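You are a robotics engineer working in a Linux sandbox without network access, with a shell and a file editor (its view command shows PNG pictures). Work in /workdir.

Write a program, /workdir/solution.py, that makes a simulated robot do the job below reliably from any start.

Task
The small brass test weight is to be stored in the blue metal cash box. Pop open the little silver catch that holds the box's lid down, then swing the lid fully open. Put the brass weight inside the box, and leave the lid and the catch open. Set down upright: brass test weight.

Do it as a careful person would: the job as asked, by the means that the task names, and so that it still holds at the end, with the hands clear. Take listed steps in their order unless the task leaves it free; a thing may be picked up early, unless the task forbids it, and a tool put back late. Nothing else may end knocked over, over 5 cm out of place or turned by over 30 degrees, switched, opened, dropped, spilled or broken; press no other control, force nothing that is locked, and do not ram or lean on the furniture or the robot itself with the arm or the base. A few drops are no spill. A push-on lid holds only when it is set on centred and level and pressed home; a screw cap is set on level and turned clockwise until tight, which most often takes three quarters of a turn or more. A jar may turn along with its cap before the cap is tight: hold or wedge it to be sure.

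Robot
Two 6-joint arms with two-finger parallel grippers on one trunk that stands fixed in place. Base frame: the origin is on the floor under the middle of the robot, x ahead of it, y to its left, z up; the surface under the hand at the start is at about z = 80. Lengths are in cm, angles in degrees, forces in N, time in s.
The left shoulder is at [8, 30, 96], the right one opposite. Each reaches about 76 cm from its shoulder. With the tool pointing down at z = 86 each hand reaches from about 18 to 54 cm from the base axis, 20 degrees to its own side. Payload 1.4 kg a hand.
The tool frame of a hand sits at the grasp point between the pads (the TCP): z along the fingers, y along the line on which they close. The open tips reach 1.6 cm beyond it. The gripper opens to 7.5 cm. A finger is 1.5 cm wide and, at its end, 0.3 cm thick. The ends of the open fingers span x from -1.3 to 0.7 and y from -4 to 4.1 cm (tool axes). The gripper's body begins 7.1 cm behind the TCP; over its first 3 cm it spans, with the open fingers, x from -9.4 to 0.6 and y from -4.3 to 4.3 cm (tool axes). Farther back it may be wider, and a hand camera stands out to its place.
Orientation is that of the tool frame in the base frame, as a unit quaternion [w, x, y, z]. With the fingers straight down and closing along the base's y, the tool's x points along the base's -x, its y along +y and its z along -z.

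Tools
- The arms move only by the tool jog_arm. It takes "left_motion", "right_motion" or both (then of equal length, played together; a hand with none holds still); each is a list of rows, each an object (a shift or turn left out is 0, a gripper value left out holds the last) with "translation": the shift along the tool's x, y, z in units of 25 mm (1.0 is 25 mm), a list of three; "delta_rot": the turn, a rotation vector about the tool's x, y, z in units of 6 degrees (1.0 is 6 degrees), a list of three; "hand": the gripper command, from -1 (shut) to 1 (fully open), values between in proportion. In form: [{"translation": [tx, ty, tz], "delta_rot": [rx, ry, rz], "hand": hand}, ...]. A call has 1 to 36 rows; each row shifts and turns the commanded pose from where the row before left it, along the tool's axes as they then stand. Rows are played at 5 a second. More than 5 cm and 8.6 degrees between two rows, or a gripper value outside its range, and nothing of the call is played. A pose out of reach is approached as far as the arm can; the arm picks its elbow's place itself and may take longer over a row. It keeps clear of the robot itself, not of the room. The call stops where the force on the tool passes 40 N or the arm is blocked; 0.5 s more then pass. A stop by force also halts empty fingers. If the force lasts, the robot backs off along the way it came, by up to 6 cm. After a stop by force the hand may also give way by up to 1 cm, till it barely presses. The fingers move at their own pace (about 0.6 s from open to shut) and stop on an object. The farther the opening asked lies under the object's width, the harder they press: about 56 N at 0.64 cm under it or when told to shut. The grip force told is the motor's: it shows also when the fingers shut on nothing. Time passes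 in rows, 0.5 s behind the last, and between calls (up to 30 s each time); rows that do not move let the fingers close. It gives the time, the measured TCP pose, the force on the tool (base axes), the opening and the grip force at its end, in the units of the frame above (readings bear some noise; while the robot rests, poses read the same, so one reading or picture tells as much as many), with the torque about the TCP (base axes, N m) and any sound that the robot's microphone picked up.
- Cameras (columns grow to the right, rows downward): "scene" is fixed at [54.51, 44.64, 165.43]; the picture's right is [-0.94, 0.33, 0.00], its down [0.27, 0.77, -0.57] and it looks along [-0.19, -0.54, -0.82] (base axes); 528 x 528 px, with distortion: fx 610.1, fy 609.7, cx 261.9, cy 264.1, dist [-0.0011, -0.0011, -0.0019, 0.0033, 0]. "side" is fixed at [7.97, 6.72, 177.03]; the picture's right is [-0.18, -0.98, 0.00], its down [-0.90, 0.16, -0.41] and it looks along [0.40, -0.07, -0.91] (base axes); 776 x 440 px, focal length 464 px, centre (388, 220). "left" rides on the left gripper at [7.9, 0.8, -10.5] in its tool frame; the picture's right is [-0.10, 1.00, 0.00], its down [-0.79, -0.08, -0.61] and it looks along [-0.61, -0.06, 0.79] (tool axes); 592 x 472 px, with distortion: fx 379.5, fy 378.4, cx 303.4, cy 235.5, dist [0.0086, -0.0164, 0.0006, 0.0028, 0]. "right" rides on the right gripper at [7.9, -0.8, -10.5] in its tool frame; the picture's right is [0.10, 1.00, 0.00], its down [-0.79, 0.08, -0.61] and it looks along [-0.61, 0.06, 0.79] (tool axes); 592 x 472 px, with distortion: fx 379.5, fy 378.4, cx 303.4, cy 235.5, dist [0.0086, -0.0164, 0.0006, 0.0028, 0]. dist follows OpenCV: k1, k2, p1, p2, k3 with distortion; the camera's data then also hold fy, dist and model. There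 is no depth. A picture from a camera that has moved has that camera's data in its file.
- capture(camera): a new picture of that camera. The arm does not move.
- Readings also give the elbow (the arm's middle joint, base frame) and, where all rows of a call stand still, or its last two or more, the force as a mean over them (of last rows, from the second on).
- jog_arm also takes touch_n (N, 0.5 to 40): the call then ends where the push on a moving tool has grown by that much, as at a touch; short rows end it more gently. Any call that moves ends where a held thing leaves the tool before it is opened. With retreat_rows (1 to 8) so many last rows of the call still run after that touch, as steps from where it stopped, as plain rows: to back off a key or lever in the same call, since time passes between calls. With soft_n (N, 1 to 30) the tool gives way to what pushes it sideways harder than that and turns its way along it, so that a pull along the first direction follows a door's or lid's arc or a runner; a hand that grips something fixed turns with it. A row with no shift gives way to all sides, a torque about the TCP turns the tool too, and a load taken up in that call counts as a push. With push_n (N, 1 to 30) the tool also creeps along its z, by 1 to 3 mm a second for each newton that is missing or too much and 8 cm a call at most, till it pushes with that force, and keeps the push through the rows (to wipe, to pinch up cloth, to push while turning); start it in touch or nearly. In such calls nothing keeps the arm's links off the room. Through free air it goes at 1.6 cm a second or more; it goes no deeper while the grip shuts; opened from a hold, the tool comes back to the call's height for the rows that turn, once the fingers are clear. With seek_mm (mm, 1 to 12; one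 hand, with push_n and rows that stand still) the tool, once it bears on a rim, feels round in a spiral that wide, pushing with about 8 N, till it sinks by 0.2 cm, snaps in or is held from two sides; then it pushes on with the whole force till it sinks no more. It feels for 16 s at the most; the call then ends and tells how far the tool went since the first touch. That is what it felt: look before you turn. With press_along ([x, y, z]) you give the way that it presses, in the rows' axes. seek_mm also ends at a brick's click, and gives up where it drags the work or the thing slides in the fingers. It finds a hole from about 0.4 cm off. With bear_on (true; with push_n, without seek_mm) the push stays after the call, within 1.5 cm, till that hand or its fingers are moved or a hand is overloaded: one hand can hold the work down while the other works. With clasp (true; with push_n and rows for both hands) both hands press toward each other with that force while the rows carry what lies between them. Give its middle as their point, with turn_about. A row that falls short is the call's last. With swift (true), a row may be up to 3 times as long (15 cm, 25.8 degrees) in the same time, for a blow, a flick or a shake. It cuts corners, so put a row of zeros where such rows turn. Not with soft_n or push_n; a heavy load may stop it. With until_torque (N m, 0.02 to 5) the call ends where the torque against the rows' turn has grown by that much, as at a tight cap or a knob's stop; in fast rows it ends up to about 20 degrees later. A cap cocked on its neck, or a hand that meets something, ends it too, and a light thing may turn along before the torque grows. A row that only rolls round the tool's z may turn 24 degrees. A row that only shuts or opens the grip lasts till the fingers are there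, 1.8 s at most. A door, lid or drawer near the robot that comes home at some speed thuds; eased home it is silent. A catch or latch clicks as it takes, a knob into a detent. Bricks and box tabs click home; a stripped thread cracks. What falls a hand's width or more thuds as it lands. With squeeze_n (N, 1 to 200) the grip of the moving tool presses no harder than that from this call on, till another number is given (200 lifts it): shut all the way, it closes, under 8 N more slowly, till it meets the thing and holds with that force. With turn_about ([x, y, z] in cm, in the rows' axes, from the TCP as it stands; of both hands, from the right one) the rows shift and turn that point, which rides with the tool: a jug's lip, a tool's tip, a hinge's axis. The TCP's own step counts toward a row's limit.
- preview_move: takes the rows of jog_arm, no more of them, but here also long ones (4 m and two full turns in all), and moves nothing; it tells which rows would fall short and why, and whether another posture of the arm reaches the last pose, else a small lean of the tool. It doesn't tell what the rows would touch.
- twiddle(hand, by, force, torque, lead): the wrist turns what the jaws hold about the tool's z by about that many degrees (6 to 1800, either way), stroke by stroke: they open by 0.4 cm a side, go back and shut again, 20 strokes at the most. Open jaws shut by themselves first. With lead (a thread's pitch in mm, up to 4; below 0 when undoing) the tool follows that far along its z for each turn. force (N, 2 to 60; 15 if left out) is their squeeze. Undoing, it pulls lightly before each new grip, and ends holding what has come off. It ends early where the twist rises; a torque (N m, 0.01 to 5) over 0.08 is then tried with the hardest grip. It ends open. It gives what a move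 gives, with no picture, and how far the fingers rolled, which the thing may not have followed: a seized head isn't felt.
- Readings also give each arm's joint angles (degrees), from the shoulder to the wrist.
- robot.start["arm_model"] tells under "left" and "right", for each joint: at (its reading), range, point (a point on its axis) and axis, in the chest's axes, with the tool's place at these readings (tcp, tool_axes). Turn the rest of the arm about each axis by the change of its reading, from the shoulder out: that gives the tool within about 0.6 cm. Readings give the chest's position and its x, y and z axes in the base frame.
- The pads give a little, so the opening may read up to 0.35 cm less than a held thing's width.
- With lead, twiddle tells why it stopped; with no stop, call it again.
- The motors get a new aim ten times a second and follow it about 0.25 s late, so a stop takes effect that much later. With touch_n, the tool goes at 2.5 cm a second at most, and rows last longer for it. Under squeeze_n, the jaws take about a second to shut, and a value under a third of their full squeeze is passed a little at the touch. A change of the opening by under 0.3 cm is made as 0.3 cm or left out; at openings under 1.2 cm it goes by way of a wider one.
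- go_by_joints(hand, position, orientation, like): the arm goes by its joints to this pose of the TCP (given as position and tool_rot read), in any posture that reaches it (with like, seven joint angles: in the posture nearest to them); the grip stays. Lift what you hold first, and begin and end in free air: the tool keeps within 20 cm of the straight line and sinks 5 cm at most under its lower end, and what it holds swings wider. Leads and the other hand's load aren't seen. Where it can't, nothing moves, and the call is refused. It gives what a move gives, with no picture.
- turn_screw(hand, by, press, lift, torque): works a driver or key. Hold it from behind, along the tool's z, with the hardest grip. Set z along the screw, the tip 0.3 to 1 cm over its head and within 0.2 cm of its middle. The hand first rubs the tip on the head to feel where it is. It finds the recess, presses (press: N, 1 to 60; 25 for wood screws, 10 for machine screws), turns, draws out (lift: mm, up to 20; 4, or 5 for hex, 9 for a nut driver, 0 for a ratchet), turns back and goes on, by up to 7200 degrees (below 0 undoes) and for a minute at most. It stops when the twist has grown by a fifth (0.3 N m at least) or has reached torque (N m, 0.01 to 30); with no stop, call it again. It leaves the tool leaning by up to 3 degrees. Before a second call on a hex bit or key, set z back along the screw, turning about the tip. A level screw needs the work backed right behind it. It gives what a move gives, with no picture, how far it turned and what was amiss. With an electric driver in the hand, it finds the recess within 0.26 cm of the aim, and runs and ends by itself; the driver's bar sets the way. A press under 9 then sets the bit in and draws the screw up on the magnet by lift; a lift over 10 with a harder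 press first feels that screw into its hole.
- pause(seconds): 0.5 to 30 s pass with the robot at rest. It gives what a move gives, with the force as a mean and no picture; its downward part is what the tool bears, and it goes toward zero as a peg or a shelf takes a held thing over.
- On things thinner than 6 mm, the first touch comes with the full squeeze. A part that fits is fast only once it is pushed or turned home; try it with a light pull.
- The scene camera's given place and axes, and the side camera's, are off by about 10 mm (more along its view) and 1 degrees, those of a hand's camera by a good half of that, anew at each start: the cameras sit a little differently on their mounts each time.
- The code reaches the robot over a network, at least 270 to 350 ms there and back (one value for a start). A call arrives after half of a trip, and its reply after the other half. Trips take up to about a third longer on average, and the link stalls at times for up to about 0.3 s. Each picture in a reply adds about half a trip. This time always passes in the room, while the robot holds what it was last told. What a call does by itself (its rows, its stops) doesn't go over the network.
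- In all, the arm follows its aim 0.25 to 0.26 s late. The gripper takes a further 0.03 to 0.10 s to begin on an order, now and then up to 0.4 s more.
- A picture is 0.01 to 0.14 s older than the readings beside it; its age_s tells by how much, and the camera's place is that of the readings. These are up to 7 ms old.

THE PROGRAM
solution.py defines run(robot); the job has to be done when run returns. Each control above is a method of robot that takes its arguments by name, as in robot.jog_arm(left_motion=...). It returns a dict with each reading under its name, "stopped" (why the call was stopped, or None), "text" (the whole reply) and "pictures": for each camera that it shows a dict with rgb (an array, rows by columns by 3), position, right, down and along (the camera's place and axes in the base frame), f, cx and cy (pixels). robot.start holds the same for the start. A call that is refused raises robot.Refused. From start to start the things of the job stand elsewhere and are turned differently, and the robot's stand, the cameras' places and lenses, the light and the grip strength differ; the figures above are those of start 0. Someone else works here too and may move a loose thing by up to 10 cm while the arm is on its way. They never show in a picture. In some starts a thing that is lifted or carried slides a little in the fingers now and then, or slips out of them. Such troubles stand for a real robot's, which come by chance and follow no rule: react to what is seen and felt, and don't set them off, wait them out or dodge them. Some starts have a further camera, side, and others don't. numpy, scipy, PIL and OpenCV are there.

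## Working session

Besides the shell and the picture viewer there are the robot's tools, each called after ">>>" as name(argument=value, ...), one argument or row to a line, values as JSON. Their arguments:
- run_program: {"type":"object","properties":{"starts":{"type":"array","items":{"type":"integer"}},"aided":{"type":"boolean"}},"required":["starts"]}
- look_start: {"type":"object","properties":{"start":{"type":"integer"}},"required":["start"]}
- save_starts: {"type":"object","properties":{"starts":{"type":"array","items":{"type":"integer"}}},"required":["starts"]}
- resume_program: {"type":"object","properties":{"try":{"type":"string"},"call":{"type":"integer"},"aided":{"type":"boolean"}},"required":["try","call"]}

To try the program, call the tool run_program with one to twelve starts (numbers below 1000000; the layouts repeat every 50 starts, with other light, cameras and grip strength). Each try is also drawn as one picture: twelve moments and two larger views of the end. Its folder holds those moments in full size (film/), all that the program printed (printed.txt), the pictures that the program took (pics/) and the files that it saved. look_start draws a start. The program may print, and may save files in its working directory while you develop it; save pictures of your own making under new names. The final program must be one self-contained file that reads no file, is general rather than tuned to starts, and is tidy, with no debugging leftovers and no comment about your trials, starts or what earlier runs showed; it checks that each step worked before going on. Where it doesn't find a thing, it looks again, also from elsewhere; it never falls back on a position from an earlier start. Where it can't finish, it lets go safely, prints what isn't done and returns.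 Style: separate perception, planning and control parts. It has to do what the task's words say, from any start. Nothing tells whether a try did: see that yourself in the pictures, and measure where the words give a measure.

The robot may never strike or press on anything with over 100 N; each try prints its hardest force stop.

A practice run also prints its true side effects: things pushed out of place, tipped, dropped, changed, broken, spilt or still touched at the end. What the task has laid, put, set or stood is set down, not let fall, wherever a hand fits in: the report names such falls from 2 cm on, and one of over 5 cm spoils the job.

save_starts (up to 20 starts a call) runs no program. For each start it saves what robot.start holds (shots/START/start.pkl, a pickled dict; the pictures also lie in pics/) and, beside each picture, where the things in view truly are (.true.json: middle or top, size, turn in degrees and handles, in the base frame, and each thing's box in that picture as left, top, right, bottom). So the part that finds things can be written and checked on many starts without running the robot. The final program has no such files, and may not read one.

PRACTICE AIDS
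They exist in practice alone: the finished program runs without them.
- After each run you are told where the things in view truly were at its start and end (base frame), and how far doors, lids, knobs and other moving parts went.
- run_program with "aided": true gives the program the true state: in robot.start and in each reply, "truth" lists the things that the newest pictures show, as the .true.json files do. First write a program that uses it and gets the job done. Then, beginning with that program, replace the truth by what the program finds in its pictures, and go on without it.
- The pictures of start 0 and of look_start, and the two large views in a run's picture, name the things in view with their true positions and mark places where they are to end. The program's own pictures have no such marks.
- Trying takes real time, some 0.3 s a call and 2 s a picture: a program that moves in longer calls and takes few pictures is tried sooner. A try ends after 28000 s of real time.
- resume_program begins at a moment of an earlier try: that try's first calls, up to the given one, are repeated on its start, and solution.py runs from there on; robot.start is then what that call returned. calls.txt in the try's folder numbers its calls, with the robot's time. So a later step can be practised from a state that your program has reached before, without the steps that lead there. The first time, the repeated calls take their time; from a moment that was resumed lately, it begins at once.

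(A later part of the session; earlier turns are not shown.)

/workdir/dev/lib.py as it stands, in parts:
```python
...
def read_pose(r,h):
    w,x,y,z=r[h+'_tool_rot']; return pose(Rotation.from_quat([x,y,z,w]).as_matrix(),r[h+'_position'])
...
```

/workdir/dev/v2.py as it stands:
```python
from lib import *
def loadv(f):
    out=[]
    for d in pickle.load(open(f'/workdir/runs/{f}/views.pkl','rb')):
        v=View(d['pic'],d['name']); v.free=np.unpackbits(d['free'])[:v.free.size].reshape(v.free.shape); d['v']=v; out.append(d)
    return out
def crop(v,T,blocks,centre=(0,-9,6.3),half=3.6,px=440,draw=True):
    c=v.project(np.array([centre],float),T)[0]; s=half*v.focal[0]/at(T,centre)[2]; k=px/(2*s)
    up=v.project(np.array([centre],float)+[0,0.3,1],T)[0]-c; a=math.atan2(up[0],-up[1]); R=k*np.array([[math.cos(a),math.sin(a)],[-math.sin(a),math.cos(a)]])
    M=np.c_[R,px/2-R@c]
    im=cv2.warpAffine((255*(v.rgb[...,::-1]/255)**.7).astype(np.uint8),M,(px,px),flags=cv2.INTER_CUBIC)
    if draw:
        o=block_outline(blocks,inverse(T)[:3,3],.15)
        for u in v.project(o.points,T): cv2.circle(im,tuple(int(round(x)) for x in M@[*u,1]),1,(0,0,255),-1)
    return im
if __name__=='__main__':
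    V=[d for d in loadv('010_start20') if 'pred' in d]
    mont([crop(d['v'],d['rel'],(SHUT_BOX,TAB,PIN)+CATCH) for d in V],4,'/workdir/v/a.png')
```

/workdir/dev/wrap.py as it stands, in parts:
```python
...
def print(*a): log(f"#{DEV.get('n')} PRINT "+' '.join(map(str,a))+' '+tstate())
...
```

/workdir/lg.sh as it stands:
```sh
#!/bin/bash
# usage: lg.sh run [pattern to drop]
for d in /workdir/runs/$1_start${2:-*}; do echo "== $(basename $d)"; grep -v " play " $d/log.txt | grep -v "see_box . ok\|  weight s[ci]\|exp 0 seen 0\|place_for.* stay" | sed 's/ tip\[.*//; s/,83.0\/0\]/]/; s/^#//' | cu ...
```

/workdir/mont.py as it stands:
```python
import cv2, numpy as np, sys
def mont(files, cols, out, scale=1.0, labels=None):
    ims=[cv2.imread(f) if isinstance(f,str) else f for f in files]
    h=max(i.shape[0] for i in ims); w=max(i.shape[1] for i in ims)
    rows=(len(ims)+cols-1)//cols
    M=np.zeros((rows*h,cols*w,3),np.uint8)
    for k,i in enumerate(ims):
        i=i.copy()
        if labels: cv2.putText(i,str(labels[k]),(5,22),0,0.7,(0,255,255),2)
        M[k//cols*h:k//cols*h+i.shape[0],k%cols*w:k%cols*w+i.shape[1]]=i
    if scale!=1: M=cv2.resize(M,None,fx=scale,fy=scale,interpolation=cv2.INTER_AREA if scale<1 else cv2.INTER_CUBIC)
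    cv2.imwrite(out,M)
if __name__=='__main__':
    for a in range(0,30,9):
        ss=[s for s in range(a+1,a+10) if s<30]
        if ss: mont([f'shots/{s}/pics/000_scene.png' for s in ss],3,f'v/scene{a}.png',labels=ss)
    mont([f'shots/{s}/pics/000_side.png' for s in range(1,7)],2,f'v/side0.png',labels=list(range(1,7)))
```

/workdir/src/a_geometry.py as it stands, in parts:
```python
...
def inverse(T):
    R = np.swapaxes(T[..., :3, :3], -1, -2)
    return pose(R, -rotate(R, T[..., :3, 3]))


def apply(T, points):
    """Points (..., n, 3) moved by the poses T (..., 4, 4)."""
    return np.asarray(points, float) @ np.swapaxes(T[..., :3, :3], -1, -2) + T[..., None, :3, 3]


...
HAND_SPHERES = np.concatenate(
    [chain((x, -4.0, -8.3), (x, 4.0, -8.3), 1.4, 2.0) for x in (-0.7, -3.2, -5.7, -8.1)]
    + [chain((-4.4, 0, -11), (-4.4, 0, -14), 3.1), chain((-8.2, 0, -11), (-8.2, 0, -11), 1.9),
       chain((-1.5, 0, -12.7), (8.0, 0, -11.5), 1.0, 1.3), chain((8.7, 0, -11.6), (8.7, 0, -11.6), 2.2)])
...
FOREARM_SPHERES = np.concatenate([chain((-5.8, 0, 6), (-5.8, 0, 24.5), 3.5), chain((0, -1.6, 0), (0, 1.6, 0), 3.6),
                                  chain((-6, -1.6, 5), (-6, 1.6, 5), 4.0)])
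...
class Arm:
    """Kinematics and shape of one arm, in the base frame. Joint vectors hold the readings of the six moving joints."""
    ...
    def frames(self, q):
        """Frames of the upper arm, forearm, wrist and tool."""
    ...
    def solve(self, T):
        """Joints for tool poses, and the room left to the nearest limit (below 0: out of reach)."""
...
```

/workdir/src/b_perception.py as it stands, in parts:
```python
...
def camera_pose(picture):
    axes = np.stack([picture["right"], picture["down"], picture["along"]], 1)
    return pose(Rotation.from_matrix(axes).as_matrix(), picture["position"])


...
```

```bash
cd /workdir && for s in 10 33 25 22 29 31; do ./lg.sh 016 $s | grep -v "  weight \| load " | cut -c1-125; done
```

```text
== 016_start10
10 find_box True [ 57.35 -18.55  83.47] lid0.0 edge33.3 home[0.0,-0] T[c0.0 l-0.0 b58.6,-18.1,83.0 w43.7,28.1]
12 place_for_catch ([-0.6, 2.0], -20) right
36 swing right w5.0 legs1 -0.4 T[c0.0 l-0.0 b57.8,-19.0,69.0 w43.7,28.1]
41 find_box True [ 58.17 -19.39  69.1 ] lid0.0 edge33.3 home[1.2,14] T[c0.0 l-0.0 b57.8,-19.0,69.0 w43.7,28.1]
43 drag_box home[1.2,14] T[c0.0 l-0.0 b57.8,-19.0,69.0 w43.7,28.1]
43 place_for_catch ([-1.1, 2.9], -31) right
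66 swing right w5.0 legs1 -1.6 T[c0.0 l-0.0 b54.9,-20.9,50.0 w43.7,28.1]
71 find_box True [ 55.35 -21.24  50.83] lid0.0 edge33.3 home[4.8,33] T[c0.0 l-0.0 b54.9,-20.9,50.0 w43.7,28.1]
73 drag_box home[4.8,33] T[c0.0 l-0.0 b54.9,-20.9,50.0 w43.7,28.1]
103 read_catch exp 45 seen 46 (3.3) asp1.0 -> 46 T[c45.5 l-0.0 b54.9,-20.9,50.0 w43.7,28.1]
103 push_catch right -4.2 21-40
132 read_catch exp 80 seen 80 (12.5) asp1.9 -> 80 T[c80.0 l-0.0 b54.9,-20.9,50.0 w43.7,28.1]
132 push_catch right -1.2 80-80
132 place_for_lid ([2.8, 0.8], 53) left
137 see_box r BAD s0.34 c0.32 d0.63 sur0.9 box[ 55.68 -21.45  50.23] lid0.0
153 swing right w5.0 legs1 -0.8 T[c80.0 l-0.0 b54.7,-16.0,83.0 w43.7,28.1]
158 find_box True [ 55.28 -16.17  83.91] lid0.0 edge33.3 home[4.4,-1] T[c80.0 l-0.0 b54.7,-16.0,83.0 w43.7,28.1]
160 drag_box home[4.4,-1] T[c80.0 l-0.0 b54.7,-16.0,83.0 w43.7,28.1]
160 place_for_lid ([-2.3, -2.3], -1) right
182 swing right w5.0 legs1 -0.1 T[c80.0 l-0.0 b56.9,-18.1,82.0 w43.7,28.1]
187 find_box True [ 57.41 -18.19  82.36] lid0.0 edge33.3 home[1.8,1] T[c80.0 l-0.0 b56.9,-18.1,82.0 w43.7,28.1]
189 drag_box home[1.8,1] T[c80.0 l-0.0 b56.9,-18.1,82.0 w43.7,28.1]
218 swing right w5.0 legs1 -0.5 T[c80.0 l105.0 b56.0,-18.3,83.0 w43.7,28.1]
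220 open_lid 105.0 home[2.2,0] T[c80.0 l105.0 b56.0,-18.3,83.0 w43.7,28.1]
223 find_box True [ 56.58 -18.38  82.94] lid105.0 edge33.3 home[2.6,0] T[c80.0 l105.0 b56.0,-18.3,83.0 w43.7,28.1]
240 pick_up l p24 -0.2 [43.35 28.17] w3.84 strain[-0.16 -1.38 -0.75 -0.95  3.04 -0.07] T[c80.0 l105.0 b56.0,-18.3,83.0 w41.8,
261 put_down l p24 -0.1 [39.35  4.62] T[c80.0 l105.0 b56.0,-18.3,83.0 w38.9,4.6]
276 pick_up r p6 -0.5 [39.42  4.4 ] w3.84 strain[-0.07 -1.18 -1.25  0.18  1.63  0.12] T[c80.0 l105.0 b56.0,-18.3,83.0 w38.1,4
304 put_down r p6 -1.8 [ 55.64 -18.31] T[c80.0 l105.0 b56.0,-18.3,83.0 w55.3,-17.6,83.3/0]
305 PRINT The weight stands in the open box. T[c80.0 l105.0 b56.0,-18.3,83.0 w55.3,-17.6,83.3/0]
END calls 305 t660.8 cpu215 real1090 T[c80.0 l105.0 b56.0,-18.3,83.0 w55.3,-17.6,83.3/0]
== 016_start33
10 find_box True [58.2  -7.63 94.38] lid0.0 edge46.7 home[0.0,-0] T[c0.0 l-0.0 b56.8,-7.1,94.0 w63.6,26.2]
12 place_for_catch ([-1.3, 3.8], 70) left
36 swing left w0.8 legs1 -0.2 T[c0.0 l-0.0 b52.4,-9.2,166.0 w63.6,26.2]
41 find_box True [ 53.23  -9.47 165.62] lid0.0 edge46.7 home[4.9,-72] T[c0.0 l-0.0 b52.4,-9.2,166.0 w63.6,26.2]
43 drag_box home[4.9,-72] T[c0.0 l-0.0 b52.4,-9.2,166.0 w63.6,26.2]
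72 read_catch exp 45 seen 40 (11.1) asp2.0 -> 40 T[c41.5 l-0.0 b52.4,-9.2,166.0 w63.6,26.2]
72 push_catch left -1.9 40-40
99 read_catch exp 77 seen 78 (14.7) asp2.0 -> 78 T[c78.2 l-0.0 b52.5,-9.3,165.0 w63.6,26.2]
99 push_catch left -1.4 80-80
99 place_for_lid ([-2.1, -1.8], -51) left
120 swing right w5.0 legs1 -0.1 T[c78.2 l-0.0 b55.5,-8.4,121.0 w63.6,26.2]
125 find_box True [ 56.26  -8.52 121.09] lid0.0 edge46.7 home[1.8,-27] T[c78.2 l-0.0 b55.5,-8.4,121.0 w63.6,26.2]
127 drag_box home[1.8,-27] T[c78.2 l-0.0 b55.5,-8.4,121.0 w63.6,26.2]
127 place_for_lid ([0.7, 0.2], -7) left
141 swing left w0.8 legs1 -0.1 T[c78.2 l-0.0 b55.5,-7.8,115.0 w63.6,26.2]
146 find_box True [ 56.25  -7.95 114.72] lid0.0 edge46.7 home[1.5,-21] T[c78.2 l-0.0 b55.5,-7.8,115.0 w63.6,26.2]
148 drag_box home[1.5,-21] T[c78.2 l-0.0 b55.5,-7.8,115.0 w63.6,26.2]
174 swing left w0.8 legs1 -0.1 T[c78.3 l105.0 b55.4,-7.8,115.0 w63.6,26.2]
176 open_lid 105.0 home[1.2,-22] T[c78.3 l105.0 b55.4,-7.8,115.0 w63.6,26.2]
179 find_box True [ 56.12  -7.89 115.31] lid105.0 edge46.7 home[1.6,-21] T[c78.3 l105.0 b55.4,-7.8,115.0 w63.6,26.2]
195 pick_up l p-30 -1.1 [64.22 26.56] w3.84 strain[-0.14 -1.63 -0.85 -2.07 -0.38  0.03] T[c78.3 l105.0 b55.4,-7.8,115.0 w60.5
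220 put_down l p-30 -1.7 [54.2  -3.82] T[c78.3 l105.0 b55.4,-7.8,115.0 w53.6,-4.2,83.3/0]
221 PRINT The weight stands in the open box. T[c78.3 l105.0 b55.4,-7.8,115.0 w53.6,-4.2,83.3/0]
END calls 221 t493.9 cpu179 real862 T[c78.3 l105.0 b55.4,-7.8,115.0 w53.6,-4.2,83.3/0]
== 016_start25
10 find_box True [ 56.77 -15.67  76.  ] lid0.0 edge34.3 home[0.0,0] T[c0.0 l-0.0 b57.5,-16.1,76.0 w43.6,22.1]
12 place_for_catch ([-1.0, 1.7], -20) right
30 swing right w5.0 legs1 -0.5 T[c0.0 l-0.0 b55.6,-17.4,63.0 w43.6,22.1]
35 find_box True [ 55.12 -17.4   62.57] lid0.0 edge34.3 home[2.3,14] T[c0.0 l-0.0 b55.6,-17.4,63.0 w43.6,22.1]
37 drag_box home[2.3,14] T[c0.0 l-0.0 b55.6,-17.4,63.0 w43.6,22.1]
64 read_catch exp 19 seen 44 (1.0) asp1.0 -> 28 T[c45.3 l-0.0 b55.6,-17.4,63.0 w43.6,22.1]
64 push_catch right -1.4 40-40
97 read_catch exp 80 seen 78 (16.2) asp1.8 -> 78 T[c80.0 l-0.0 b55.4,-17.5,62.0 w43.6,22.1]
97 push_catch right -2.1 77-80
120 swing right w5.0 legs1 -0.7 T[c80.0 l105.0 b54.2,-16.9,63.0 w43.6,22.1]
122 open_lid 105.0 home[3.0,13] T[c80.0 l105.0 b54.2,-16.9,63.0 w43.6,22.1]
125 find_box True [ 53.81 -16.73  62.83] lid105.0 edge34.3 home[3.4,13] T[c80.0 l105.0 b54.2,-16.9,63.0 w43.6,22.1]
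147 pick_up l p18 -0.1 [43.28 22.37] w3.85 strain[-0.07 -1.47 -0.93  1.19 -2.68 -0.39] T[c80.0 l105.0 b54.2,-16.9,63.0 w44.6,
168 put_down l p18 -0.0 [40.27  6.27] T[c80.0 l105.0 b54.2,-16.9,63.0 w39.5,6.4]
183 pick_up r p-12 -0.0 [40.19  6.78] w3.84 strain[ 0.06 -2.26 -0.97 -0.15 -0.02 -0.04] T[c80.0 l105.0 b54.2,-16.9,63.0 w38.2
207 put_down r p-12 -0.3 [ 53.12 -19.03] T[c80.0 l105.0 b54.2,-16.9,63.0 w52.8,-19.4,83.3/0]
208 PRINT The weight stands in the open box. T[c80.0 l105.0 b54.2,-16.9,63.0 w52.8,-19.4,83.3/0]
END calls 208 t436.8 cpu113 real703 T[c80.0 l105.0 b54.2,-16.9,63.0 w52.8,-19.4,83.3/0]
== 016_start22
10 find_box True [ 64.28 -11.84 155.61] lid0.0 edge39.8 home[0.0,-0] T[c0.0 l-0.0 b64.3,-10.7,155.0 w48.8,16.2]
12 place_for_catch ([1.5, 1.3], 20) left
33 swing left w0.8 legs1 -0.1 T[c0.0 l-0.0 b62.6,-11.4,174.0 w48.8,16.2]
38 find_box True [ 61.98 -12.   173.52] lid0.0 edge39.8 home[1.9,-18] T[c0.0 l-0.0 b62.6,-11.4,174.0 w48.8,16.2]
40 drag_box home[1.9,-18] T[c0.0 l-0.0 b62.6,-11.4,174.0 w48.8,16.2]
70 read_catch exp 48 seen 46 (9.6) asp2.0 -> 46 T[c46.2 l-0.0 b62.6,-11.4,174.0 w48.8,16.2]
70 push_catch left -2.9 35-40
98 read_catch exp 80 seen 80 (12.7) asp2.0 -> 80 T[c80.0 l-0.0 b62.9,-11.7,172.0 w48.8,16.2]
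98 push_catch left -1.3 80-80
106 PRINT A step failed: the box has moved. T[c80.0 l-0.0 b62.9,-11.7,172.0 w48.8,16.2]
110 find_box True [ 62.47 -12.43 172.21] lid0.0 edge39.8 home[1.7,-17] T[c80.0 l-0.0 b62.9,-11.7,172.0 w48.8,16.2]
113 find_box True [ 62.47 -12.43 172.17] lid0.0 edge39.8 home[1.8,-17] T[c80.0 l-0.0 b62.9,-11.7,172.0 w48.8,16.2]
148 swing left w0.0 legs2 -0.8 T[c80.0 l105.0 b62.9,-11.8,172.0 w48.8,16.2]
150 open_lid 105.0 home[1.1,-17] T[c80.0 l105.0 b62.9,-11.8,172.0 w48.8,16.2]
153 find_box True [ 62.49 -12.45 172.21] lid105.0 edge39.8 home[1.7,-17] T[c80.0 l105.0 b62.9,-11.8,172.0 w48.8,16.2]
172 pick_up r p-36 -0.7 [48.26 15.59] w3.82 strain[ 0.03 -2.79 -0.21 -3.6  -0.02  0.07] T[c80.0 l105.0 b62.9,-11.8,172.0 w46.
194 put_down r p-36 -1.7 [ 57.9  -12.83] T[c80.0 l105.0 b62.9,-11.8,172.0 w58.4,-11.7,83.3/0]
195 PRINT The weight stands in the open box. T[c80.0 l105.0 b62.9,-11.8,172.0 w58.4,-11.7,83.3/0]
END calls 195 t409.0 cpu121 real678 T[c80.0 l105.0 b62.9,-11.8,172.0 w58.4,-11.7,83.3/0]
== 016_start29
10 find_box True [ 58.81 -14.1  109.97] lid0.0 edge35.8 home[0.0,0] T[c0.0 l-0.0 b58.3,-12.4,110.0 w51.1,10.4]
12 place_for_catch ([0.3, 3.9], 45) left
31 swing right w5.0 legs1 -0.1 T[c0.0 l-0.0 b53.8,-14.4,149.0 w51.1,10.4]
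36 find_box True [ 53.31 -14.51 148.41] lid0.0 edge35.8 home[5.0,-39] T[c0.0 l-0.0 b53.8,-14.4,149.0 w51.1,10.4]
38 drag_box home[5.0,-39] T[c0.0 l-0.0 b53.8,-14.4,149.0 w51.1,10.4]
68 read_catch exp 43 seen 44 (13.9) asp2.0 -> 44 T[c48.4 l-0.0 b53.7,-14.4,149.0 w51.1,10.4]
68 push_catch left -3.6 35-40
97 read_catch exp 75 seen 78 (11.0) asp2.0 -> 78 T[c80.0 l-0.0 b53.7,-14.3,149.0 w51.1,10.4]
97 push_catch left -1.4 80-80
97 place_for_lid ([-2.1, -2.6], -59) right
116 swing right w5.0 legs1 -0.1 T[c80.0 l-0.0 b56.8,-13.8,94.0 w51.1,10.4]
121 find_box True [ 56.65 -14.18  93.59] lid0.0 edge35.8 home[2.0,16] T[c80.0 l-0.0 b56.8,-13.8,94.0 w51.1,10.4]
123 drag_box home[2.0,16] T[c80.0 l-0.0 b56.8,-13.8,94.0 w51.1,10.4]
148 swing right w5.0 legs1 -0.5 T[c80.0 l105.0 b56.1,-13.9,94.0 w51.1,10.4]
150 open_lid 105.0 home[2.7,17] T[c80.0 l105.0 b56.1,-13.9,94.0 w51.1,10.4]
153 find_box True [ 55.89 -14.3   93.07] lid105.0 edge35.8 home[2.7,16] T[c80.0 l105.0 b56.1,-13.9,94.0 w51.1,10.4]
170 pick_up l p36 -0.2 [50.84 10.34] w3.85 strain[ 0.08 -2.13 -0.49  0.09 -4.07  0.28] T[c80.0 l105.0 b56.1,-13.9,94.0 w51.8,
194 put_down l p36 -0.1 [41.81  4.2 ] T[c80.0 l105.0 b56.1,-13.9,94.0 w42.0,3.9]
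211 pick_up r p-0 -0.5 [42.03  4.15] w3.84 strain[ 0.12 -1.53 -1.44 -0.17  1.25  0.13] T[c80.0 l105.0 b56.1,-13.9,94.0 w41.8,
237 put_down r p-0 -0.4 [ 55.94 -15.3 ] T[c80.0 l105.0 b56.1,-13.9,94.0 w56.3,-14.7,83.3/0]
238 PRINT The weight stands in the open box. T[c80.0 l105.0 b56.1,-13.9,94.0 w56.3,-14.7,83.3/0]
END calls 238 t537.0 cpu180 real920 T[c80.0 l105.0 b56.1,-13.9,94.0 w56.3,-14.7,83.3/0]
== 016_start31
10 find_box True [ 53.13 -12.26  70.78] lid0.0 edge39.6 home[0.0,0] T[c0.0 l-0.0 b53.4,-11.4,71.0 w49.0,27.1]
43 read_catch exp 13 seen 34 (12.6) asp1.9 -> 34 T[c35.0 l-0.0 b53.4,-11.4,71.0 w49.0,27.1]
43 push_catch right -3.3 32-40
72 read_catch exp 64 seen 74 (15.1) asp1.7 -> 74 T[c74.1 l-0.0 b53.4,-11.4,71.0 w49.0,27.1]
72 push_catch right -3.6 67-80
85 read_catch exp 75 seen 74 (14.8) asp1.8 -> 74 T[c74.1 l-0.0 b53.4,-11.4,71.0 w49.0,27.1]
85 push_catch right -1.4 75-80
110 read_catch exp 75 seen 80 (14.7) asp1.9 -> 80 T[c80.0 l-0.0 b53.4,-11.4,71.0 w49.0,27.1]
110 push_catch right -1.6 75-80
136 swing right w5.0 legs1 -0.9 T[c80.0 l105.0 b52.5,-11.0,72.0 w49.0,27.1]
138 open_lid 105.0 home[0.3,0] T[c80.0 l105.0 b52.5,-11.0,72.0 w49.0,27.1]
141 find_box True [ 53.22 -11.06  72.04] lid105.0 edge39.6 home[1.1,-1] T[c80.0 l105.0 b52.5,-11.0,72.0 w49.0,27.1]
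159 pick_up l p-6 -0.3 [49.47 27.43] w3.82 strain[-0.14 -1.9  -0.32 -0.27 -0.23  0.13] T[c80.0 l105.0 b52.5,-11.0,72.0 w48.8,
180 put_down l p-6 -0.1 [45.63 11.94] T[c80.0 l105.0 b52.5,-11.0,72.0 w44.9,11.5]
198 pick_up r p-30 -1.7 [45.43 11.64] w3.82 strain[-0.13 -1.5  -1.7  -0.83  0.59  0.01] T[c80.0 l105.0 b52.5,-11.0,72.0 w41.7
221 put_down r p-30 -0.9 [55.88 -4.11] T[c80.0 l105.0 b52.5,-11.0,72.0 w55.5,-4.3,83.3/0]
222 PRINT The weight stands in the open box. T[c80.0 l105.0 b52.5,-11.0,72.0 w55.5,-4.3,83.3/0]
END calls 222 t413.0 cpu89 real646 T[c80.0 l105.0 b52.5,-11.0,72.0 w55.5,-4.3,83.3/0]
```

```bash
cd /workdir && awk -F'[# ]' '$2>=96 && $2<=180' runs/016_start24/log.txt | sed 's/T\[c[0-9.]* //; s/ b60.[0-9],-11.[0-9],157.0//' | cut -c1-140
```

```text
#97  weight scene 0.84 [73.15  4.31 83.03] up1
#97  weight side 0.88 [72.82  4.6  82.78] up1
#98 play l tip[ 49.84 -36.82  21.29] lag[-0.07 -0.24 -0.04] w7.5 l105.0 w72.9,4.8,83.0/0]
#99 play l tip[  0.06 -19.63  11.93] lag[0.27 0.01 0.69] w7.5 l105.0 w72.9,4.8,83.0/0]
#100  weight left 0.67 [73.93  3.99 82.49] up1
#101 play l tip[ -5.5  -19.64   3.68] lag[-0.32 -0.13  1.38] w7.5 l105.0 w72.9,4.8,83.0/0]
#102  weight left 0.83 [73.35  4.24 82.88] up1
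#103 play l tip[ -6.32 -19.78   4.14] lag[ 0.21  0.26 -1.54] w7.5 l105.0 w72.9,4.8,83.0/0]
#104 play l tip[ -6.77 -19.92   5.8 ] lag[-0.    0.21 -0.68] w7.5 l105.0 w72.9,4.8,83.0/0]
#105 play l tip[ -6.32 -19.96   4.62] lag[-0.45  0.1   1.71] w7.5 l105.0 w72.9,4.8,83.0/0]
#106 play l tip[ -6.24 -19.85   4.37] lag[ 0.12  0.15 -0.58] w7.5 l105.0 w72.9,4.8,83.0/0]
#107 play l tip[ -6.36 -19.91   4.34] lag[ 0.    0.09 -0.63] w3.79 l105.0 w72.9,4.8,83.1/0]
#108 play l tip[ -6.06 -19.89   4.32] lag[ 0.35  0.07 -0.72] w3.79 l105.0 w72.6,4.9,83.0/0]
#109 play l tip[ -5.45 -19.84   4.21] lag[-0.89  0.05  2.85] w3.79 l105.0 w72.1,5.1,83.1/0]
#110 play l tip[ -5.46 -19.77   4.14] lag[-1.58  0.05  4.36] w3.79 l105.0 w72.1,5.1,83.1/0]
#111 play l tip[ -5.45 -19.91   4.04] lag[-1.57 -0.04  4.27] w3.79 l105.0 w72.1,5.1,83.1/0]
#112 play l tip[ -5.01 -19.74   4.23] lag[-0.24 -0.04  1.34] w3.79 l105.0 w71.6,5.2,83.1/0]
#113 play l tip[ -2.84 -19.82   7.17] lag[ 0.83  0.03 -3.2 ] w3.79 l105.0 w69.5,6.0,85.6/1]
#114 play l tip[ -0.5  -19.43  11.2 ] lag[ 0.02  0.04 -1.57] w3.79 l105.0 w67.3,6.7,89.7/3]
#115 play l tip[ -0.51 -19.77  11.69] lag[ 0.    0.17 -1.1 ] w3.79 l105.0 w67.4,6.8,90.2/4]
#115 pick_up l p-60K -3.9 [72.82  4.6 ] w3.79 strain[ 0.02 -1.78 -2.21 -4.58 -0.18 -0.06] l105.0 w67.4,6.8,90.2/4]
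#116  load 0.76 shift[-0.8   0.06 -0.24] turn[-0.   -1.18  0.  ] l105.0 w67.4,6.8,90.2/4]
#117 PRINT A step failed: the left arm was stopped: stopped in row 12 (left hand): the held thing left the tool; the commanded pose is now t
#118 play l tip[ 4.7  -0.81 15.28] lag[ 1.63 -0.6  -4.04] w0.0 l105.0 w56.9,-9.0,83.3/0]
#119 play l tip[ 6.61 -5.84  7.88] lag[ 2.86 -0.8  -3.73] w0.0 l105.0 w56.9,-9.0,83.3/0]
#121 find_box True [ 60.18 -11.76 156.89] lid105.0 edge49.5 home[0.4,-0] l105.0 w56.9,-9.0,83.3/0]
#122 play l tip[ 50.52 -37.7   24.48] lag[ 0.49 -0.44  3.24] w0.0 l105.0 w56.8,-9.0,83.3/0]
#124 find_box True [ 60.16 -11.73 157.05] lid105.0 edge49.5 home[0.5,-0] l105.0 w56.8,-9.0,83.3/0]
#126  weight scene 0.77 [57.02 -9.8  83.1 ] up1
#126  weight side 0.91 [56.49 -9.47 82.93] up1
#126 open_lid 105.0 home[0.5,-0] l105.0 w56.8,-9.0,83.3/0]
#127 play l tip[ 50.26 -37.69  24.25] lag[ 0.68 -0.57  3.02] w0.0 l105.0 w56.8,-9.0,83.3/0]
#129 find_box True [ 60.17 -11.76 157.08] lid105.0 edge49.5 home[0.5,-0] l105.0 w56.8,-9.0,83.3/0]
#131  weight scene 0.77 [57.05 -9.88 83.05] up1
#131  weight side 0.91 [56.61 -9.53 83.34] up1
#132 play l tip[ 50.36 -37.73  24.33] lag[ 0.81 -0.58  3.09] w0.0 l105.0 w56.8,-9.0,83.3/0]
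#133 play r tip[17.73  0.13 24.45] lag[ 0.05  0.31 -0.17] w7.5 l105.0 w56.8,-9.0,83.3/0]
#134 see_box r ok s0.71 c0.67 d0.87 sur2.9 box[ 60.66 -11.68 157.38] lid105.0
#135 play r tip[18.06  0.19 25.59] lag[ 0.08  0.31 -0.18] w7.5 l105.0 w56.8,-9.0,83.3/0]
#136 play r tip[ 4.09 -0.61 11.88] lag[0.35 0.08 0.13] w7.5 l105.0 w56.8,-9.0,83.3/0]
#137  weight right 0.91 [58.86 -9.86 82.7 ] up1
#138 play r tip[ 2.94 -0.14  2.1 ] lag[-0.52 -0.39  1.27] w7.5 l105.0 w56.8,-9.0,83.3/0]
#139  weight right 0.89 [58.61 -8.62 83.84] up1
#140 play r tip[ 2.95 -0.43  1.94] lag[-1.11  0.63  2.54] w7.48 l105.0 w56.8,-9.0,83.3/0]
#141 play r tip[ 3.23 -1.62  2.09] lag[-1.17  0.36  2.78] w7.48 l105.0 w56.8,-9.0,83.3/0]
#142 play r tip[ 3.27 -1.6   1.97] lag[-1.88 -0.26  3.78] w7.48 l105.0 w56.8,-9.0,83.3/0]
#143 play r tip[ 3.3  -1.55  1.99] lag[-2.08 -0.47  3.83] w7.48 l105.0 w56.8,-9.0,83.3/0]
#144 play r tip[ 3.37 -2.5   1.9 ] lag[-2.   -1.36  3.74] w3.44 l105.0 w56.9,-8.2,83.4/0]
#145 play r tip[ 3.19 -1.65  1.9 ] lag[-0.67 -1.24  0.57] w3.44 l105.0 w56.6,-8.4,83.4/1]
#146 play r tip[ 3.82 -1.72  2.1 ] lag[-1.42 -1.88  0.8 ] w3.44 l105.0 w56.2,-8.6,83.4/2]
#147 play r tip[4.58 0.03 1.87] lag[-0.45 -0.8   1.02] w3.44 l105.0 w54.9,-9.2,83.6/6]
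#148 play r tip[4.94 0.27 1.7 ] lag[-0.27  0.4   0.62] w3.44 l105.0 w54.0,-8.6,83.7/8]
#149 play r tip[ 3.93 -1.63  3.46] lag[-1.21 -1.29  2.34] w3.44 l105.0 w54.5,-7.7,83.6/6]
#150 play r tip[ 2.8  -1.57  6.6 ] lag[ 0.14  0.2  -1.79] w3.44 l105.0 w56.7,-8.8,87.9/2]
#151 play r tip[ 3.38 -2.48  7.12] lag[ 0.15 -0.11 -5.11] w3.44 l105.0 w56.5,-7.8,88.4/3]
#152 play r tip[ 2.85 -1.84  6.99] lag[ 0.23 -0.15 -5.24] w3.44 l105.0 w56.7,-8.4,88.2/3]
#153 play r tip[ 2.98 -2.1   7.15] lag[-0.13  0.12 -5.09] w3.44 l105.0 w56.8,-8.3,88.4/3]
#154 play r tip[ 3.05 -2.11  6.97] lag[ 0.05 -0.   -5.26] w3.44 l105.0 w56.7,-8.3,88.2/3]
#154 pick_up r p-24 -0.4 [56.61 -9.53] w3.44 strain[-0.12 -3.    3.5  -5.    0.18 -0.6 ] l105.0 w56.7,-8.3,88.2/3]
#155  load 0.87 shift[ 0.62  0.07 -0.45] turn[-0.  -0.3 -0. ] l105.0 w56.7,-8.3,88.2/3]
#156 play r tip[5.11 0.18 8.08] lag[-0.99 -1.09 -3.55] w3.44 l105.0 w54.2,-9.9,89.7/5]
#157 play r tip[ 5.1  -0.56  6.7 ] lag[-1.55 -1.27 -4.93] w3.44 l105.0 w54.5,-9.5,88.3/5]
#158 play r tip[ 4.9  -0.51  6.56] lag[-1.22 -1.72 -5.08] w3.44 l105.0 w54.6,-9.4,88.1/5]
#159 play r tip[ 4.74 -0.39  6.81] lag[-1.27 -1.71 -4.83] w3.44 l105.0 w54.6,-9.5,88.4/5]
#160 play r tip[ 4.74 -0.4   6.42] lag[-1.62 -1.4  -5.22] w3.44 l105.0 w54.8,-9.7,88.0/5]
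#161 see_box r BAD s0.41 c0.29 d0.55 sur2.0 box[ 60.66 -11.68 157.38] lid105.0
#162  load 0.84 shift[ 0.45  0.08 -0.58] turn[ 0.   -0.26 -0.  ] l105.0 w54.8,-9.7,88.0/5]
#163 play r tip[ 5.03 -0.62  6.85] lag[-0.63 -1.4  -2.22] w3.44 l105.0 w54.6,-9.5,88.4/5]
#164 play r tip[ 4.51 -0.32  4.84] lag[-0.56 -1.05 -1.33] w3.44 l105.0 w54.9,-9.7,86.4/6]
#165 play r tip[4.31 0.02 2.45] lag[-0.4  -0.57 -1.29] w3.44 l105.0 w55.0,-10.2,84.1/7]
#166 play r tip[ 4.57 -0.09  1.93] lag[-0.69 -0.19 -2.03] w3.44 l105.0 w54.9,-10.2,83.6/8]
#167 play r tip[ 4.63 -0.15  1.94] lag[-0.59 -0.29 -2.02] w3.44 l105.0 w54.9,-10.2,83.6/8]
#168 play r tip[ 4.59 -0.05  1.94] lag[-0.39 -0.44 -2.01] w3.44 l105.0 w54.9,-10.2,83.6/8]
#169 play r tip[ 4.59 -0.05  1.94] lag[-0.4  -0.44  0.34] w3.44 l105.0 w54.9,-10.2,83.6/8]
#170 play r tip[ 4.59 -0.05  1.94] lag[-0.55 -0.57  0.74] w3.44 l105.0 w54.9,-10.2,83.6/8]
#171 play r tip[ 4.59 -0.05  1.94] lag[-0.69 -0.7   1.14] w3.44 l105.0 w54.9,-10.2,83.6/8]
#172 play r tip[ 4.59 -0.05  1.94] lag[-0.84 -0.82  1.54] w3.44 l105.0 w54.9,-10.2,83.6/8]
#173 play r tip[ 4.7  -0.04  1.98] lag[0.1  0.01 0.05] w3.44 l105.0 w54.9,-10.2,83.6/8]
#174 play r tip[4.05 0.43 1.71] lag[-0.54  0.47 -0.22] w7.43 l105.0 w54.6,-10.3,83.3/0]
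#175 play r tip[5.89 0.03 8.22] lag[-0.72 -0.73 -3.41] w7.45 l105.0 w54.6,-10.3,83.3/0]
#176  weight right 0.83 [56.41 -9.95 82.83] up1
#176 put_down r p-24 -1.7 [ 56.03 -10.01] l105.0 w54.6,-10.3,83.3/0]
#177 play l tip[ 50.24 -38.04  24.25] lag[ 0.75 -0.73  2.99] w0.0 l105.0 w54.6,-10.3,83.3/0]
#178 PRINT A step failed: the right arm was stopped: stopped in row 24 (right hand): the arm was blocked; the commanded pose is now the meas
#179 play l tip[ 50.84 -38.55  26.83] lag[ 0.47 -0.44  2.57] w0.0 l96.4 w54.6,-10.7,83.3/0]
#180 play l tip[ 50.76 -38.62  26.86] lag[2.88 1.54 4.02] w0.0 l96.4 w54.6,-10.7,83.3/0]
```

```bash
cd /workdir && awk -F'[# ]' '$2>=17 && $2<=58' runs/016_start36/log.txt | sed 's/ l-0.0 b.*//' | cut -c1-230; ls runs/016_start36 runs/016_start36/film
```

```text
#17 see_box r ok s0.82 c0.51 d0.56 sur1.4 box[62.48 -0.41 51.89] lid0.0
#18 play r tip[ 2.96 -8.32  8.79] lag[-0.1  -0.37 -0.65] w0.0 T[c0.0
#19 see_box r ok s0.68 c0.42 d0.42 sur1.5 box[62.4  -0.38 51.97] lid0.0
#20 play r tip[ 2.47 -8.26  8.78] lag[ 0.15 -0.14 -0.78] w0.0 T[c0.0
#21 play r tip[ 1.92 -8.37  8.86] lag[ 0.24  0.07 -0.88] w0.0 T[c0.0
#22 play r tip[ 1.28 -8.27  8.9 ] lag[ 0.01  0.06 -0.93] w0.0 T[c0.1
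#23 play r tip[ 0.99 -8.19  8.89] lag[ 0.11  0.16 -0.93] w0.0 T[c0.1
#24 play r tip[ 0.75 -8.16  8.94] lag[ 0.25  0.3  -0.83] w0.0 T[c0.4
#25 play r tip[ 0.48 -8.13  8.97] lag[ 0.35  0.48 -0.72] w0.0 T[c0.8
#26 play r tip[ 0.18 -8.13  8.97] lag[ 0.41  0.67 -0.59] w0.0 T[c1.2
#27 play r tip[ 0.11 -8.17  8.87] lag[ 0.68  0.81 -0.52] w0.0 T[c1.2
#28 play r tip[-0.18 -8.18  8.91] lag[ 0.75  0.98 -0.36] w0.0 T[c1.7
#29 play r tip[-0.33 -8.23  8.9 ] lag[ 0.93  1.14 -0.2 ] w0.0 T[c2.1
#30 play r tip[-0.64 -8.25  8.87] lag[ 1.01  1.25 -0.04] w0.0 T[c2.8
#31 play r tip[-0.87 -8.24  8.91] lag[1.2  1.33 0.21] w0.0 T[c4.0
#32 play r tip[-1.19 -8.28  8.84] lag[1.31 1.37 0.4 ] w0.0 T[c5.3
#33 play r tip[-1.5  -8.28  8.86] lag[1.41 1.44 0.66] w0.0 T[c6.9
#34 play r tip[-1.73 -8.3   8.83] lag[1.56 1.47 0.93] w0.0 T[c8.0
#35 play r tip[ 3.05 -8.09  9.61] lag[-0.05 -0.2   0.41] w0.0 T[c4.2
#36 play r tip[  1.41 -10.39  13.54] lag[ 0.08 -0.08  0.61] w0.0 T[c4.2
#37 play r tip[ -5.06 -12.58  13.63] lag[-0.07 -0.12 -1.  ] w0.0 T[c4.2
#38 see_box r ok s0.77 c0.56 d0.58 sur0.9 box[62.43 -0.62 51.87] lid0.0
#38 read_catch exp 40 seen 4 (11.5) asp1.9 -> 4 T[c4.2
#38 push_catch right -2.9 37-40 tip[ 1.55 -8.26  9.13] way[-0.96 -0.13 -0.23] len3.5 z[ 0.79 -0.03 -0.61] x[-0.29 -0.9  -0.34] slack[1.06 0.73 0.5  0.51 1.12 0.86]
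#39 play r tip[  1.48 -11.07  13.27] lag[-0.06 -0.15 -0.86] w0.0 T[c4.2
#40 see_box r ok s0.65 c0.34 d0.51 sur0.9 box[62.36 -0.65 52.01] lid0.0
#41 play r tip[ 2.92 -8.81  9.34] lag[-0.23  0.09 -0.77] w0.0 T[c4.2
#42 see_box r ok s0.81 c0.31 d0.60 sur0.7 box[62.36 -0.67 51.98] lid0.0
#43 play r tip[ 2.25 -8.66  9.02] lag[ 0.06  0.39 -1.14] w0.0 T[c4.2
#44 play r tip[ 1.64 -9.04  9.41] lag[-0.02  0.15 -0.91] w0.0 T[c4.2
#45 play r tip[ 1.27 -8.88  9.21] lag[-0.    0.26 -1.  ] w0.0 T[c4.2
#46 play r tip[ 0.93 -8.9   9.14] lag[ 0.05  0.25 -0.95] w0.0 T[c4.2
#47 play r tip[ 0.68 -8.96  9.24] lag[ 0.16  0.19 -0.72] w0.0 T[c4.4
#48 play r tip[ 0.48 -8.9   9.32] lag[ 0.28  0.23 -0.41] w0.0 T[c4.7
#49 play r tip[ 0.38 -8.99  9.3 ] lag[ 0.47  0.13 -0.14] w0.0 T[c5.7
#50 play r tip[ 0.31 -8.95  9.35] lag[0.68 0.13 0.23] w0.0 T[c6.1
#51 play r tip[ 0.13 -8.97  9.35] lag[0.76 0.08 0.57] w0.0 T[c7.4
#52 play r tip[-0.12 -8.99  9.36] lag[0.76 0.02 0.96] w0.0 T[c7.6
#53 play r tip[-0.12 -9.01  9.32] lag[ 0.98 -0.05  1.35] w0.0 T[c7.6
#54 play r tip[-0.23 -8.97  9.36] lag[ 1.1  -0.07  1.64] w0.0 T[c7.6
#55 play r tip[ 3.07 -9.03 10.7 ] lag[-0.07 -0.1   0.76] w0.0 T[c7.6
#56 play r tip[  1.68 -11.11  14.21] lag[0.24 0.04 0.74] w0.0 T[c7.6
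#57 play r tip[ -4.64 -12.52  12.9 ] lag[ 0.18  0.11 -1.01] w0.0 T[c7.6
#58 see_box r ok s0.80 c0.57 d0.56 sur0.8 box[62.33 -0.78 52.02] lid0.0
#58 read_catch exp 5 seen 6 (10.0) asp1.9 -> 6 T[c7.6
#58 push_catch right -4.3 27-40 tip[ 1.74 -8.96  9.6 ] way[-0.9   0.03 -0.44] len3.4 z[ 0.58 -0.49 -0.65] x[ 0.58  0.81 -0.1 ] slack[0.91 1.15 0.85 1.24 0.84 0.91]
#58 PRINT A step failed: the catch does not follow. T[c7.6
runs/016_start36:
calls.txt
film
film.png
log.txt
pics
printed.txt
solution.py
views.pkl

runs/016_start36/film:
00_0s.png
01_42s.png
02_64s.png
03_117s.png
04_137s.png
05_208s.png
06_258s.png
07_346s.png
08_425s.png
09_521s.png
10_610s.png
11_680s.png
```

```bash
cd /workdir && ls runs/016_start24/pics | head -80 | tr '\n' ' '; ls runs/016_start24/film; sed -n 134,142p runs/016_start24/calls.txt | cut -c1-200; cat dev/v6.py
```

```text
000_left.json 000_left.png 000_right.json 000_right.png 000_scene.json 000_scene.png 000_side.json 000_side.png 002_left.json 002_left.png 005_left.json 005_left.png 007_right.json 007_right.png 010_right.json 010_right.png 011_scene.json 011_scene.png 012_side.json 012_side.png 013_scene.json 013_scene.png 014_side.json 014_side.png 019_left.json 019_left.png 022_left.json 022_left.png 024_left.json 024_left.png 051_left.json 051_left.png 054_left.json 054_left.png 056_left.json 056_left.png 080_left.json 080_left.png 084_left.json 084_left.png 087_left.json 087_left.png 114_left.json 114_left.png 117_scene.json 117_scene.png 118_side.json 118_side.png 119_scene.json 119_scene.png 120_side.json 120_side.png 124_left.json 124_left.png 126_left.json 126_left.png 142_left.json 142_left.png 147_scene.json 147_scene.png 148_side.json 148_side.png 150_scene.json 150_scene.png 151_side.json 151_side.png 152_scene.json 152_scene.png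 153_side.json 153_side.png 155_scene.json 155_scene.png 156_side.json 156_side.png 157_scene.json 157_scene.png 158_side.json 158_side.png 161_right.json 161_right.png 00_0s.png
01_19s.png
02_58s.png
03_91s.png
04_115s.png
05_151s.png
06_193s.png
07_225s.png
08_264s.png
09_313s.png
10_389s.png
11_438s.png
134 294.5 s capture
135 296.6 s jog_arm
136 299.7 s jog_arm
137 300.0 s capture
138 303.1 s jog_arm
139 303.5 s capture
140 305.2 s jog_arm
141 306.4 s jog_arm
142 307.7 s jog_arm
from v2 import *
f=sys.argv[1];ns=list(map(int,sys.argv[2:]));ims=[];L=[]
for d in loadv(f):
    if d['n'] in ns:
        T=d.get('rel'); lid=d.get('lid',0)
        ims.append(cv2.resize(show(d['v'],T,box_blocks(lid)+box_fittings(lid) if T is not None else ()),(592,472)));L.append(d['n'])
mont(ims,3 if len(ims)>4 else 2,'/workdir/v/a.png',labels=L)
```

```bash
cd /workdir && python3 -c "
import cv2,numpy as np,glob
fs=sorted(glob.glob('runs/016_start24/pics/*_right.png'))[3:]
print(fs)
ims=[cv2.resize(cv2.imread(f),(500,400)) for f in fs[:6]]+[cv2.resize(cv2.imread('runs/016_start24/film/'+f),(500,400)) for f in ('09_313s.png','10_389s.png','11_438s.png')]
while len(ims)%3: ims.append(ims[0]*0)
cv2.imwrite('v/a.png',np.vstack([np.hstack(ims[i:i+3]) for i in range(0,len(ims),3)]))"
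```

```text
['runs/016_start24/pics/161_right.png', 'runs/016_start24/pics/165_right.png', 'runs/016_start24/pics/167_right.png', 'runs/016_start24/pics/185_right.png', 'runs/016_start24/pics/191_right.png', 'runs/016_start24/pics/192_right.png', 'runs/016_start24/pics/208_right.png']
```

View /workdir/v/a.png

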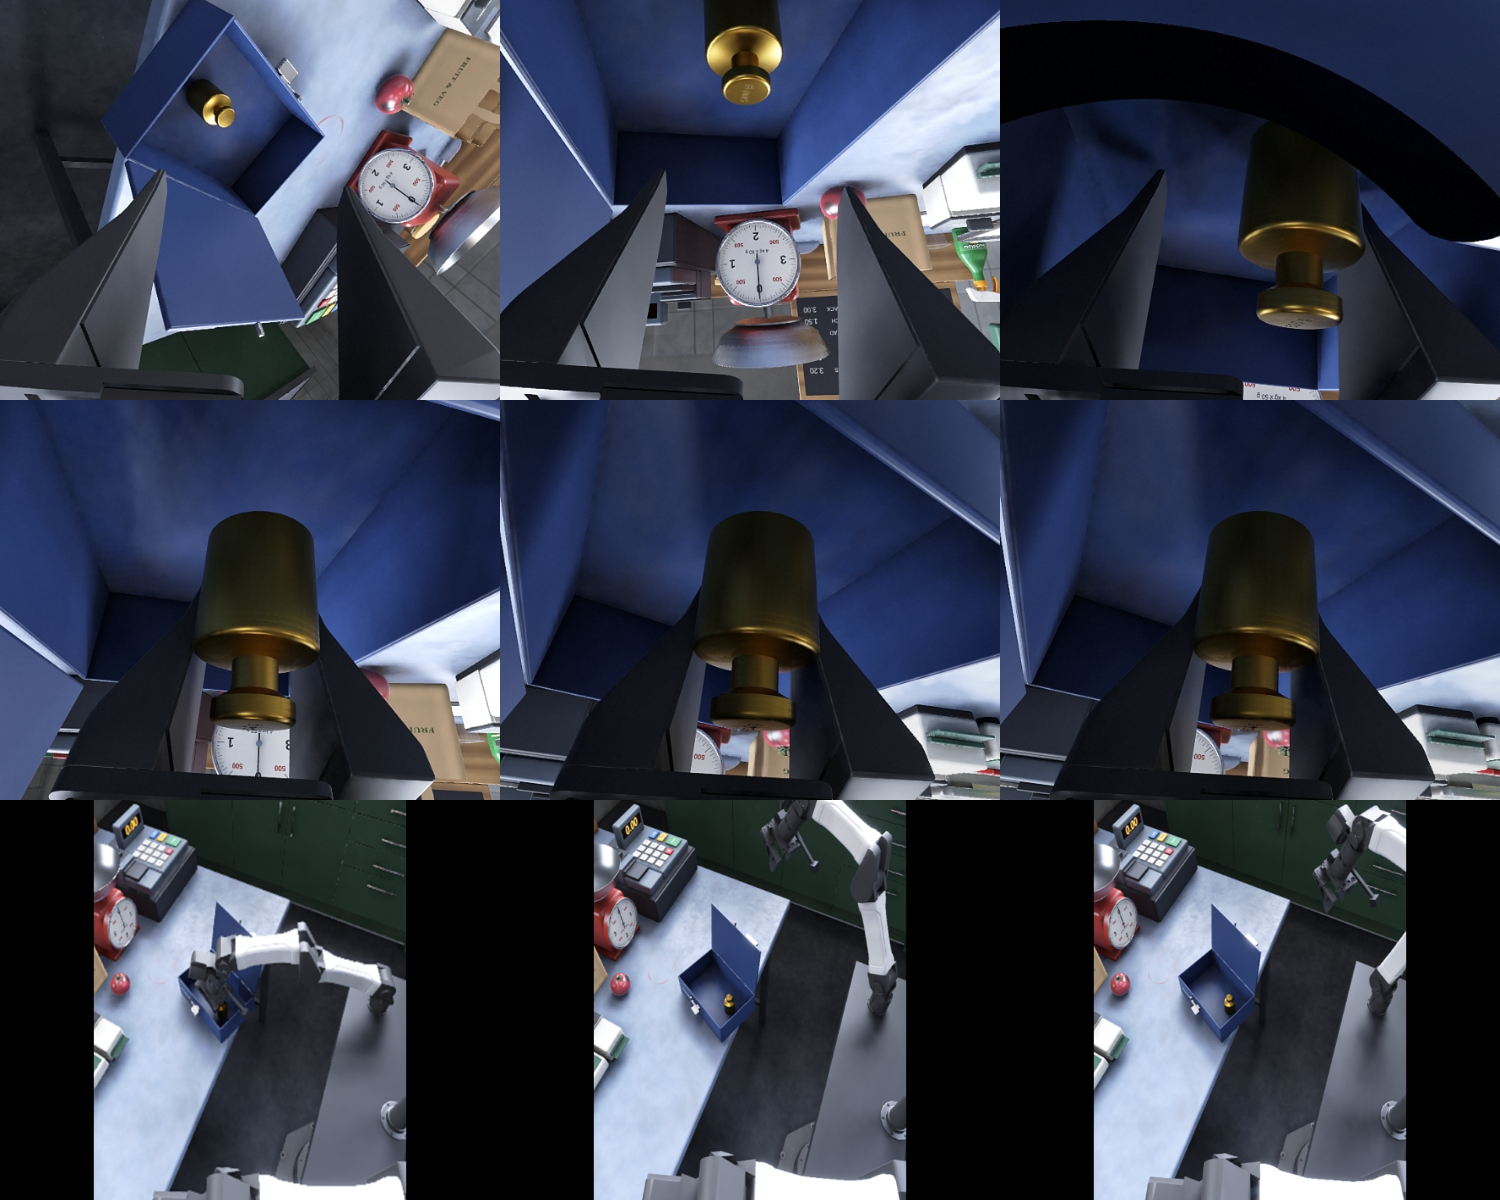

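```bash
cd /workdir/dev && cat lib.py | head -40; cat > t1.py <<'E'
from lib import *
import json,glob,pickle
start=pickle.load(open('/workdir/shots/24/start.pkl','rb'))
arm=Arm(start,'right'); print(arm.limits)
mount=inverse(read_pose(start,'right'))@camera_pose(start['pictures']['right'])
for f in sorted(glob.glob('/workdir/runs/016_start24/pics/*_right.json')):
    j=json.load(open(f)); j=j.get('camera',j)
    T=camera_pose(j)@inverse(mount); q,room=arm.solve(T)
    up,fore,wr,tool=arm.frames(q)
    H=apply(tool,HAND_SPHERES[:,:3]);F=apply(fore,FOREARM_SPHERES[:,:3])
    print(f[-14:],q.round(0),room.round(1),(cdist(H,F)-HAND_SPHERES[:,3:]-FOREARM_SPHERES[:,3]).min().round(1))
E
python3 t1.py
```

```text
import sys,pickle,json,glob,os,time; sys.path.insert(0,'/workdir'); sys.path.insert(0,'/workdir/dev')
os.environ.setdefault('OMP_NUM_THREADS','1'); os.environ.setdefault('OPENBLAS_NUM_THREADS','1')
for _f in sorted(glob.glob('/workdir/src/*.py')): exec(compile(open(_f).read(),_f,'exec'))
from mont import mont
np.set_printoptions(suppress=True,precision=2,linewidth=200)
def load_start(s):
    st=pickle.load(open(f'/workdir/shots/{s}/start.pkl','rb'));T={}
    for f in glob.glob(f'/workdir/shots/{s}/pics/*.true.json'):
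        for t in json.load(open(f))['things']: T[t['name']]=t
    return st,T
def true_box(T):
    y=np.array(T['float box lid']['pivot'][:2])-T['float box catch']['pivot'][:2]
    return pose(turn(Z,math.degrees(math.atan2(y[1],y[0]))-90),[*T['float box']['centre'][:2],80])
def read_pose(r,h):
    w,x,y,z=r[h+'_tool_rot']; return pose(Rotation.from_quat([x,y,z,w]).as_matrix(),r[h+'_position'])
def show(view,T=None,blocks=(),k=1,mask=True):
    im=cv2.resize((255*(view.rgb[...,::-1]/255)**.75).astype(np.uint8),None,fx=k,fy=k,interpolation=cv2.INTER_CUBIC)
    if mask: cv2.drawContours(im,[c*k for c in cv2.findContours(1-view.free,cv2.RETR_LIST,cv2.CHAIN_APPROX_NONE)[0]],-1,(0,0,255),1)
    if T is not None:
        o=block_outline(blocks,inverse(T)[:3,3],.4)
        for u,r in zip(view.project(o.points,T),o.rim): cv2.circle(im,tuple(int((v+.5)*k) for v in u),1,(0,255,255) if r else (0,255,0),-1)
    return im
[[-148.  173.]
 [ -88.  118.]
 [   2.  175.]
 [ -88.   88.]
 [   2.  178.]
 [-118.  118.]]
000_right.json [-0. 27. 93. 61. 90. -0.] 27.3 3.3
007_right.json [-0. 25. 77. 80. 90. -0.] 8.1 3.2
010_right.json [-27.  -6.  98.  73.  89.  -2.] 15.5 3.2
161_right.json [32.  9. 84. 55. 99. 97.] 20.8 3.2
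165_right.json [ 24.  42.  63.  44. 103.  35.] 38.1 3.2
167_right.json [ 22.  77.  16.  74. 102.  33.] 0.1 3.2
185_right.json [ 24.  70.  19.  71. 103.  35.] 0.5 3.2
191_right.json [23. 70. 19. 75. 97. 17.] 0.5 3.2
192_right.json [23. 70. 19. 75. 97. 17.] 0.5 3.2
208_right.json [24. 68. 18. 79. 97. 19.] 0.3 3.2
```

```bash
cd /workdir && cat > dev/probe.py <<'E'

def run(robot):
    import builtins
    p=builtins.print
    s=robot.start
    arm=Arm(s,'right')
    p('straight',arm.straight,'joints',s['right_joint angles'],'solve',arm.solve(read_pose(s,'right')))
    T=read_pose(s,'right')
    def show(r,t): p(t,r['right_joint angles'],r['right_position'],r['stopped'],arm.solve(read_pose(r,'right'))[0].round(1))
    r=robot.jog_arm(right_motion=[{"translation":[0,0,-0.6]}]*4); show(r,'back')
    q=arm.solve(read_pose(r,'right'))[0]; q2=q+(0,-22,30,-8,0,0); G=arm.tool(q2)
    x,y,z,w=Rotation.from_matrix(G[:3,:3]).as_quat()
    p('goal',G[:3,3],q2)
    try:
        r=robot.go_by_joints(hand='right',position=G[:3,3].tolist(),orientation=[w,x,y,z],like=np.insert(q2,2,0).tolist()); show(r,'joints'); p(r['text'][:600])
    except robot.Refused as e: p('refused',e)
    r=robot.jog_arm(right_motion=[{"translation":[0,0,0]}]*2); show(r,'still')
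    r=robot.jog_arm(right_motion=[{"translation":[0,0,-0.6]}]*4); show(r,'back')
E
(cat src/*.py; cat dev/probe.py) > solution.py
```

```text
(no output)
```

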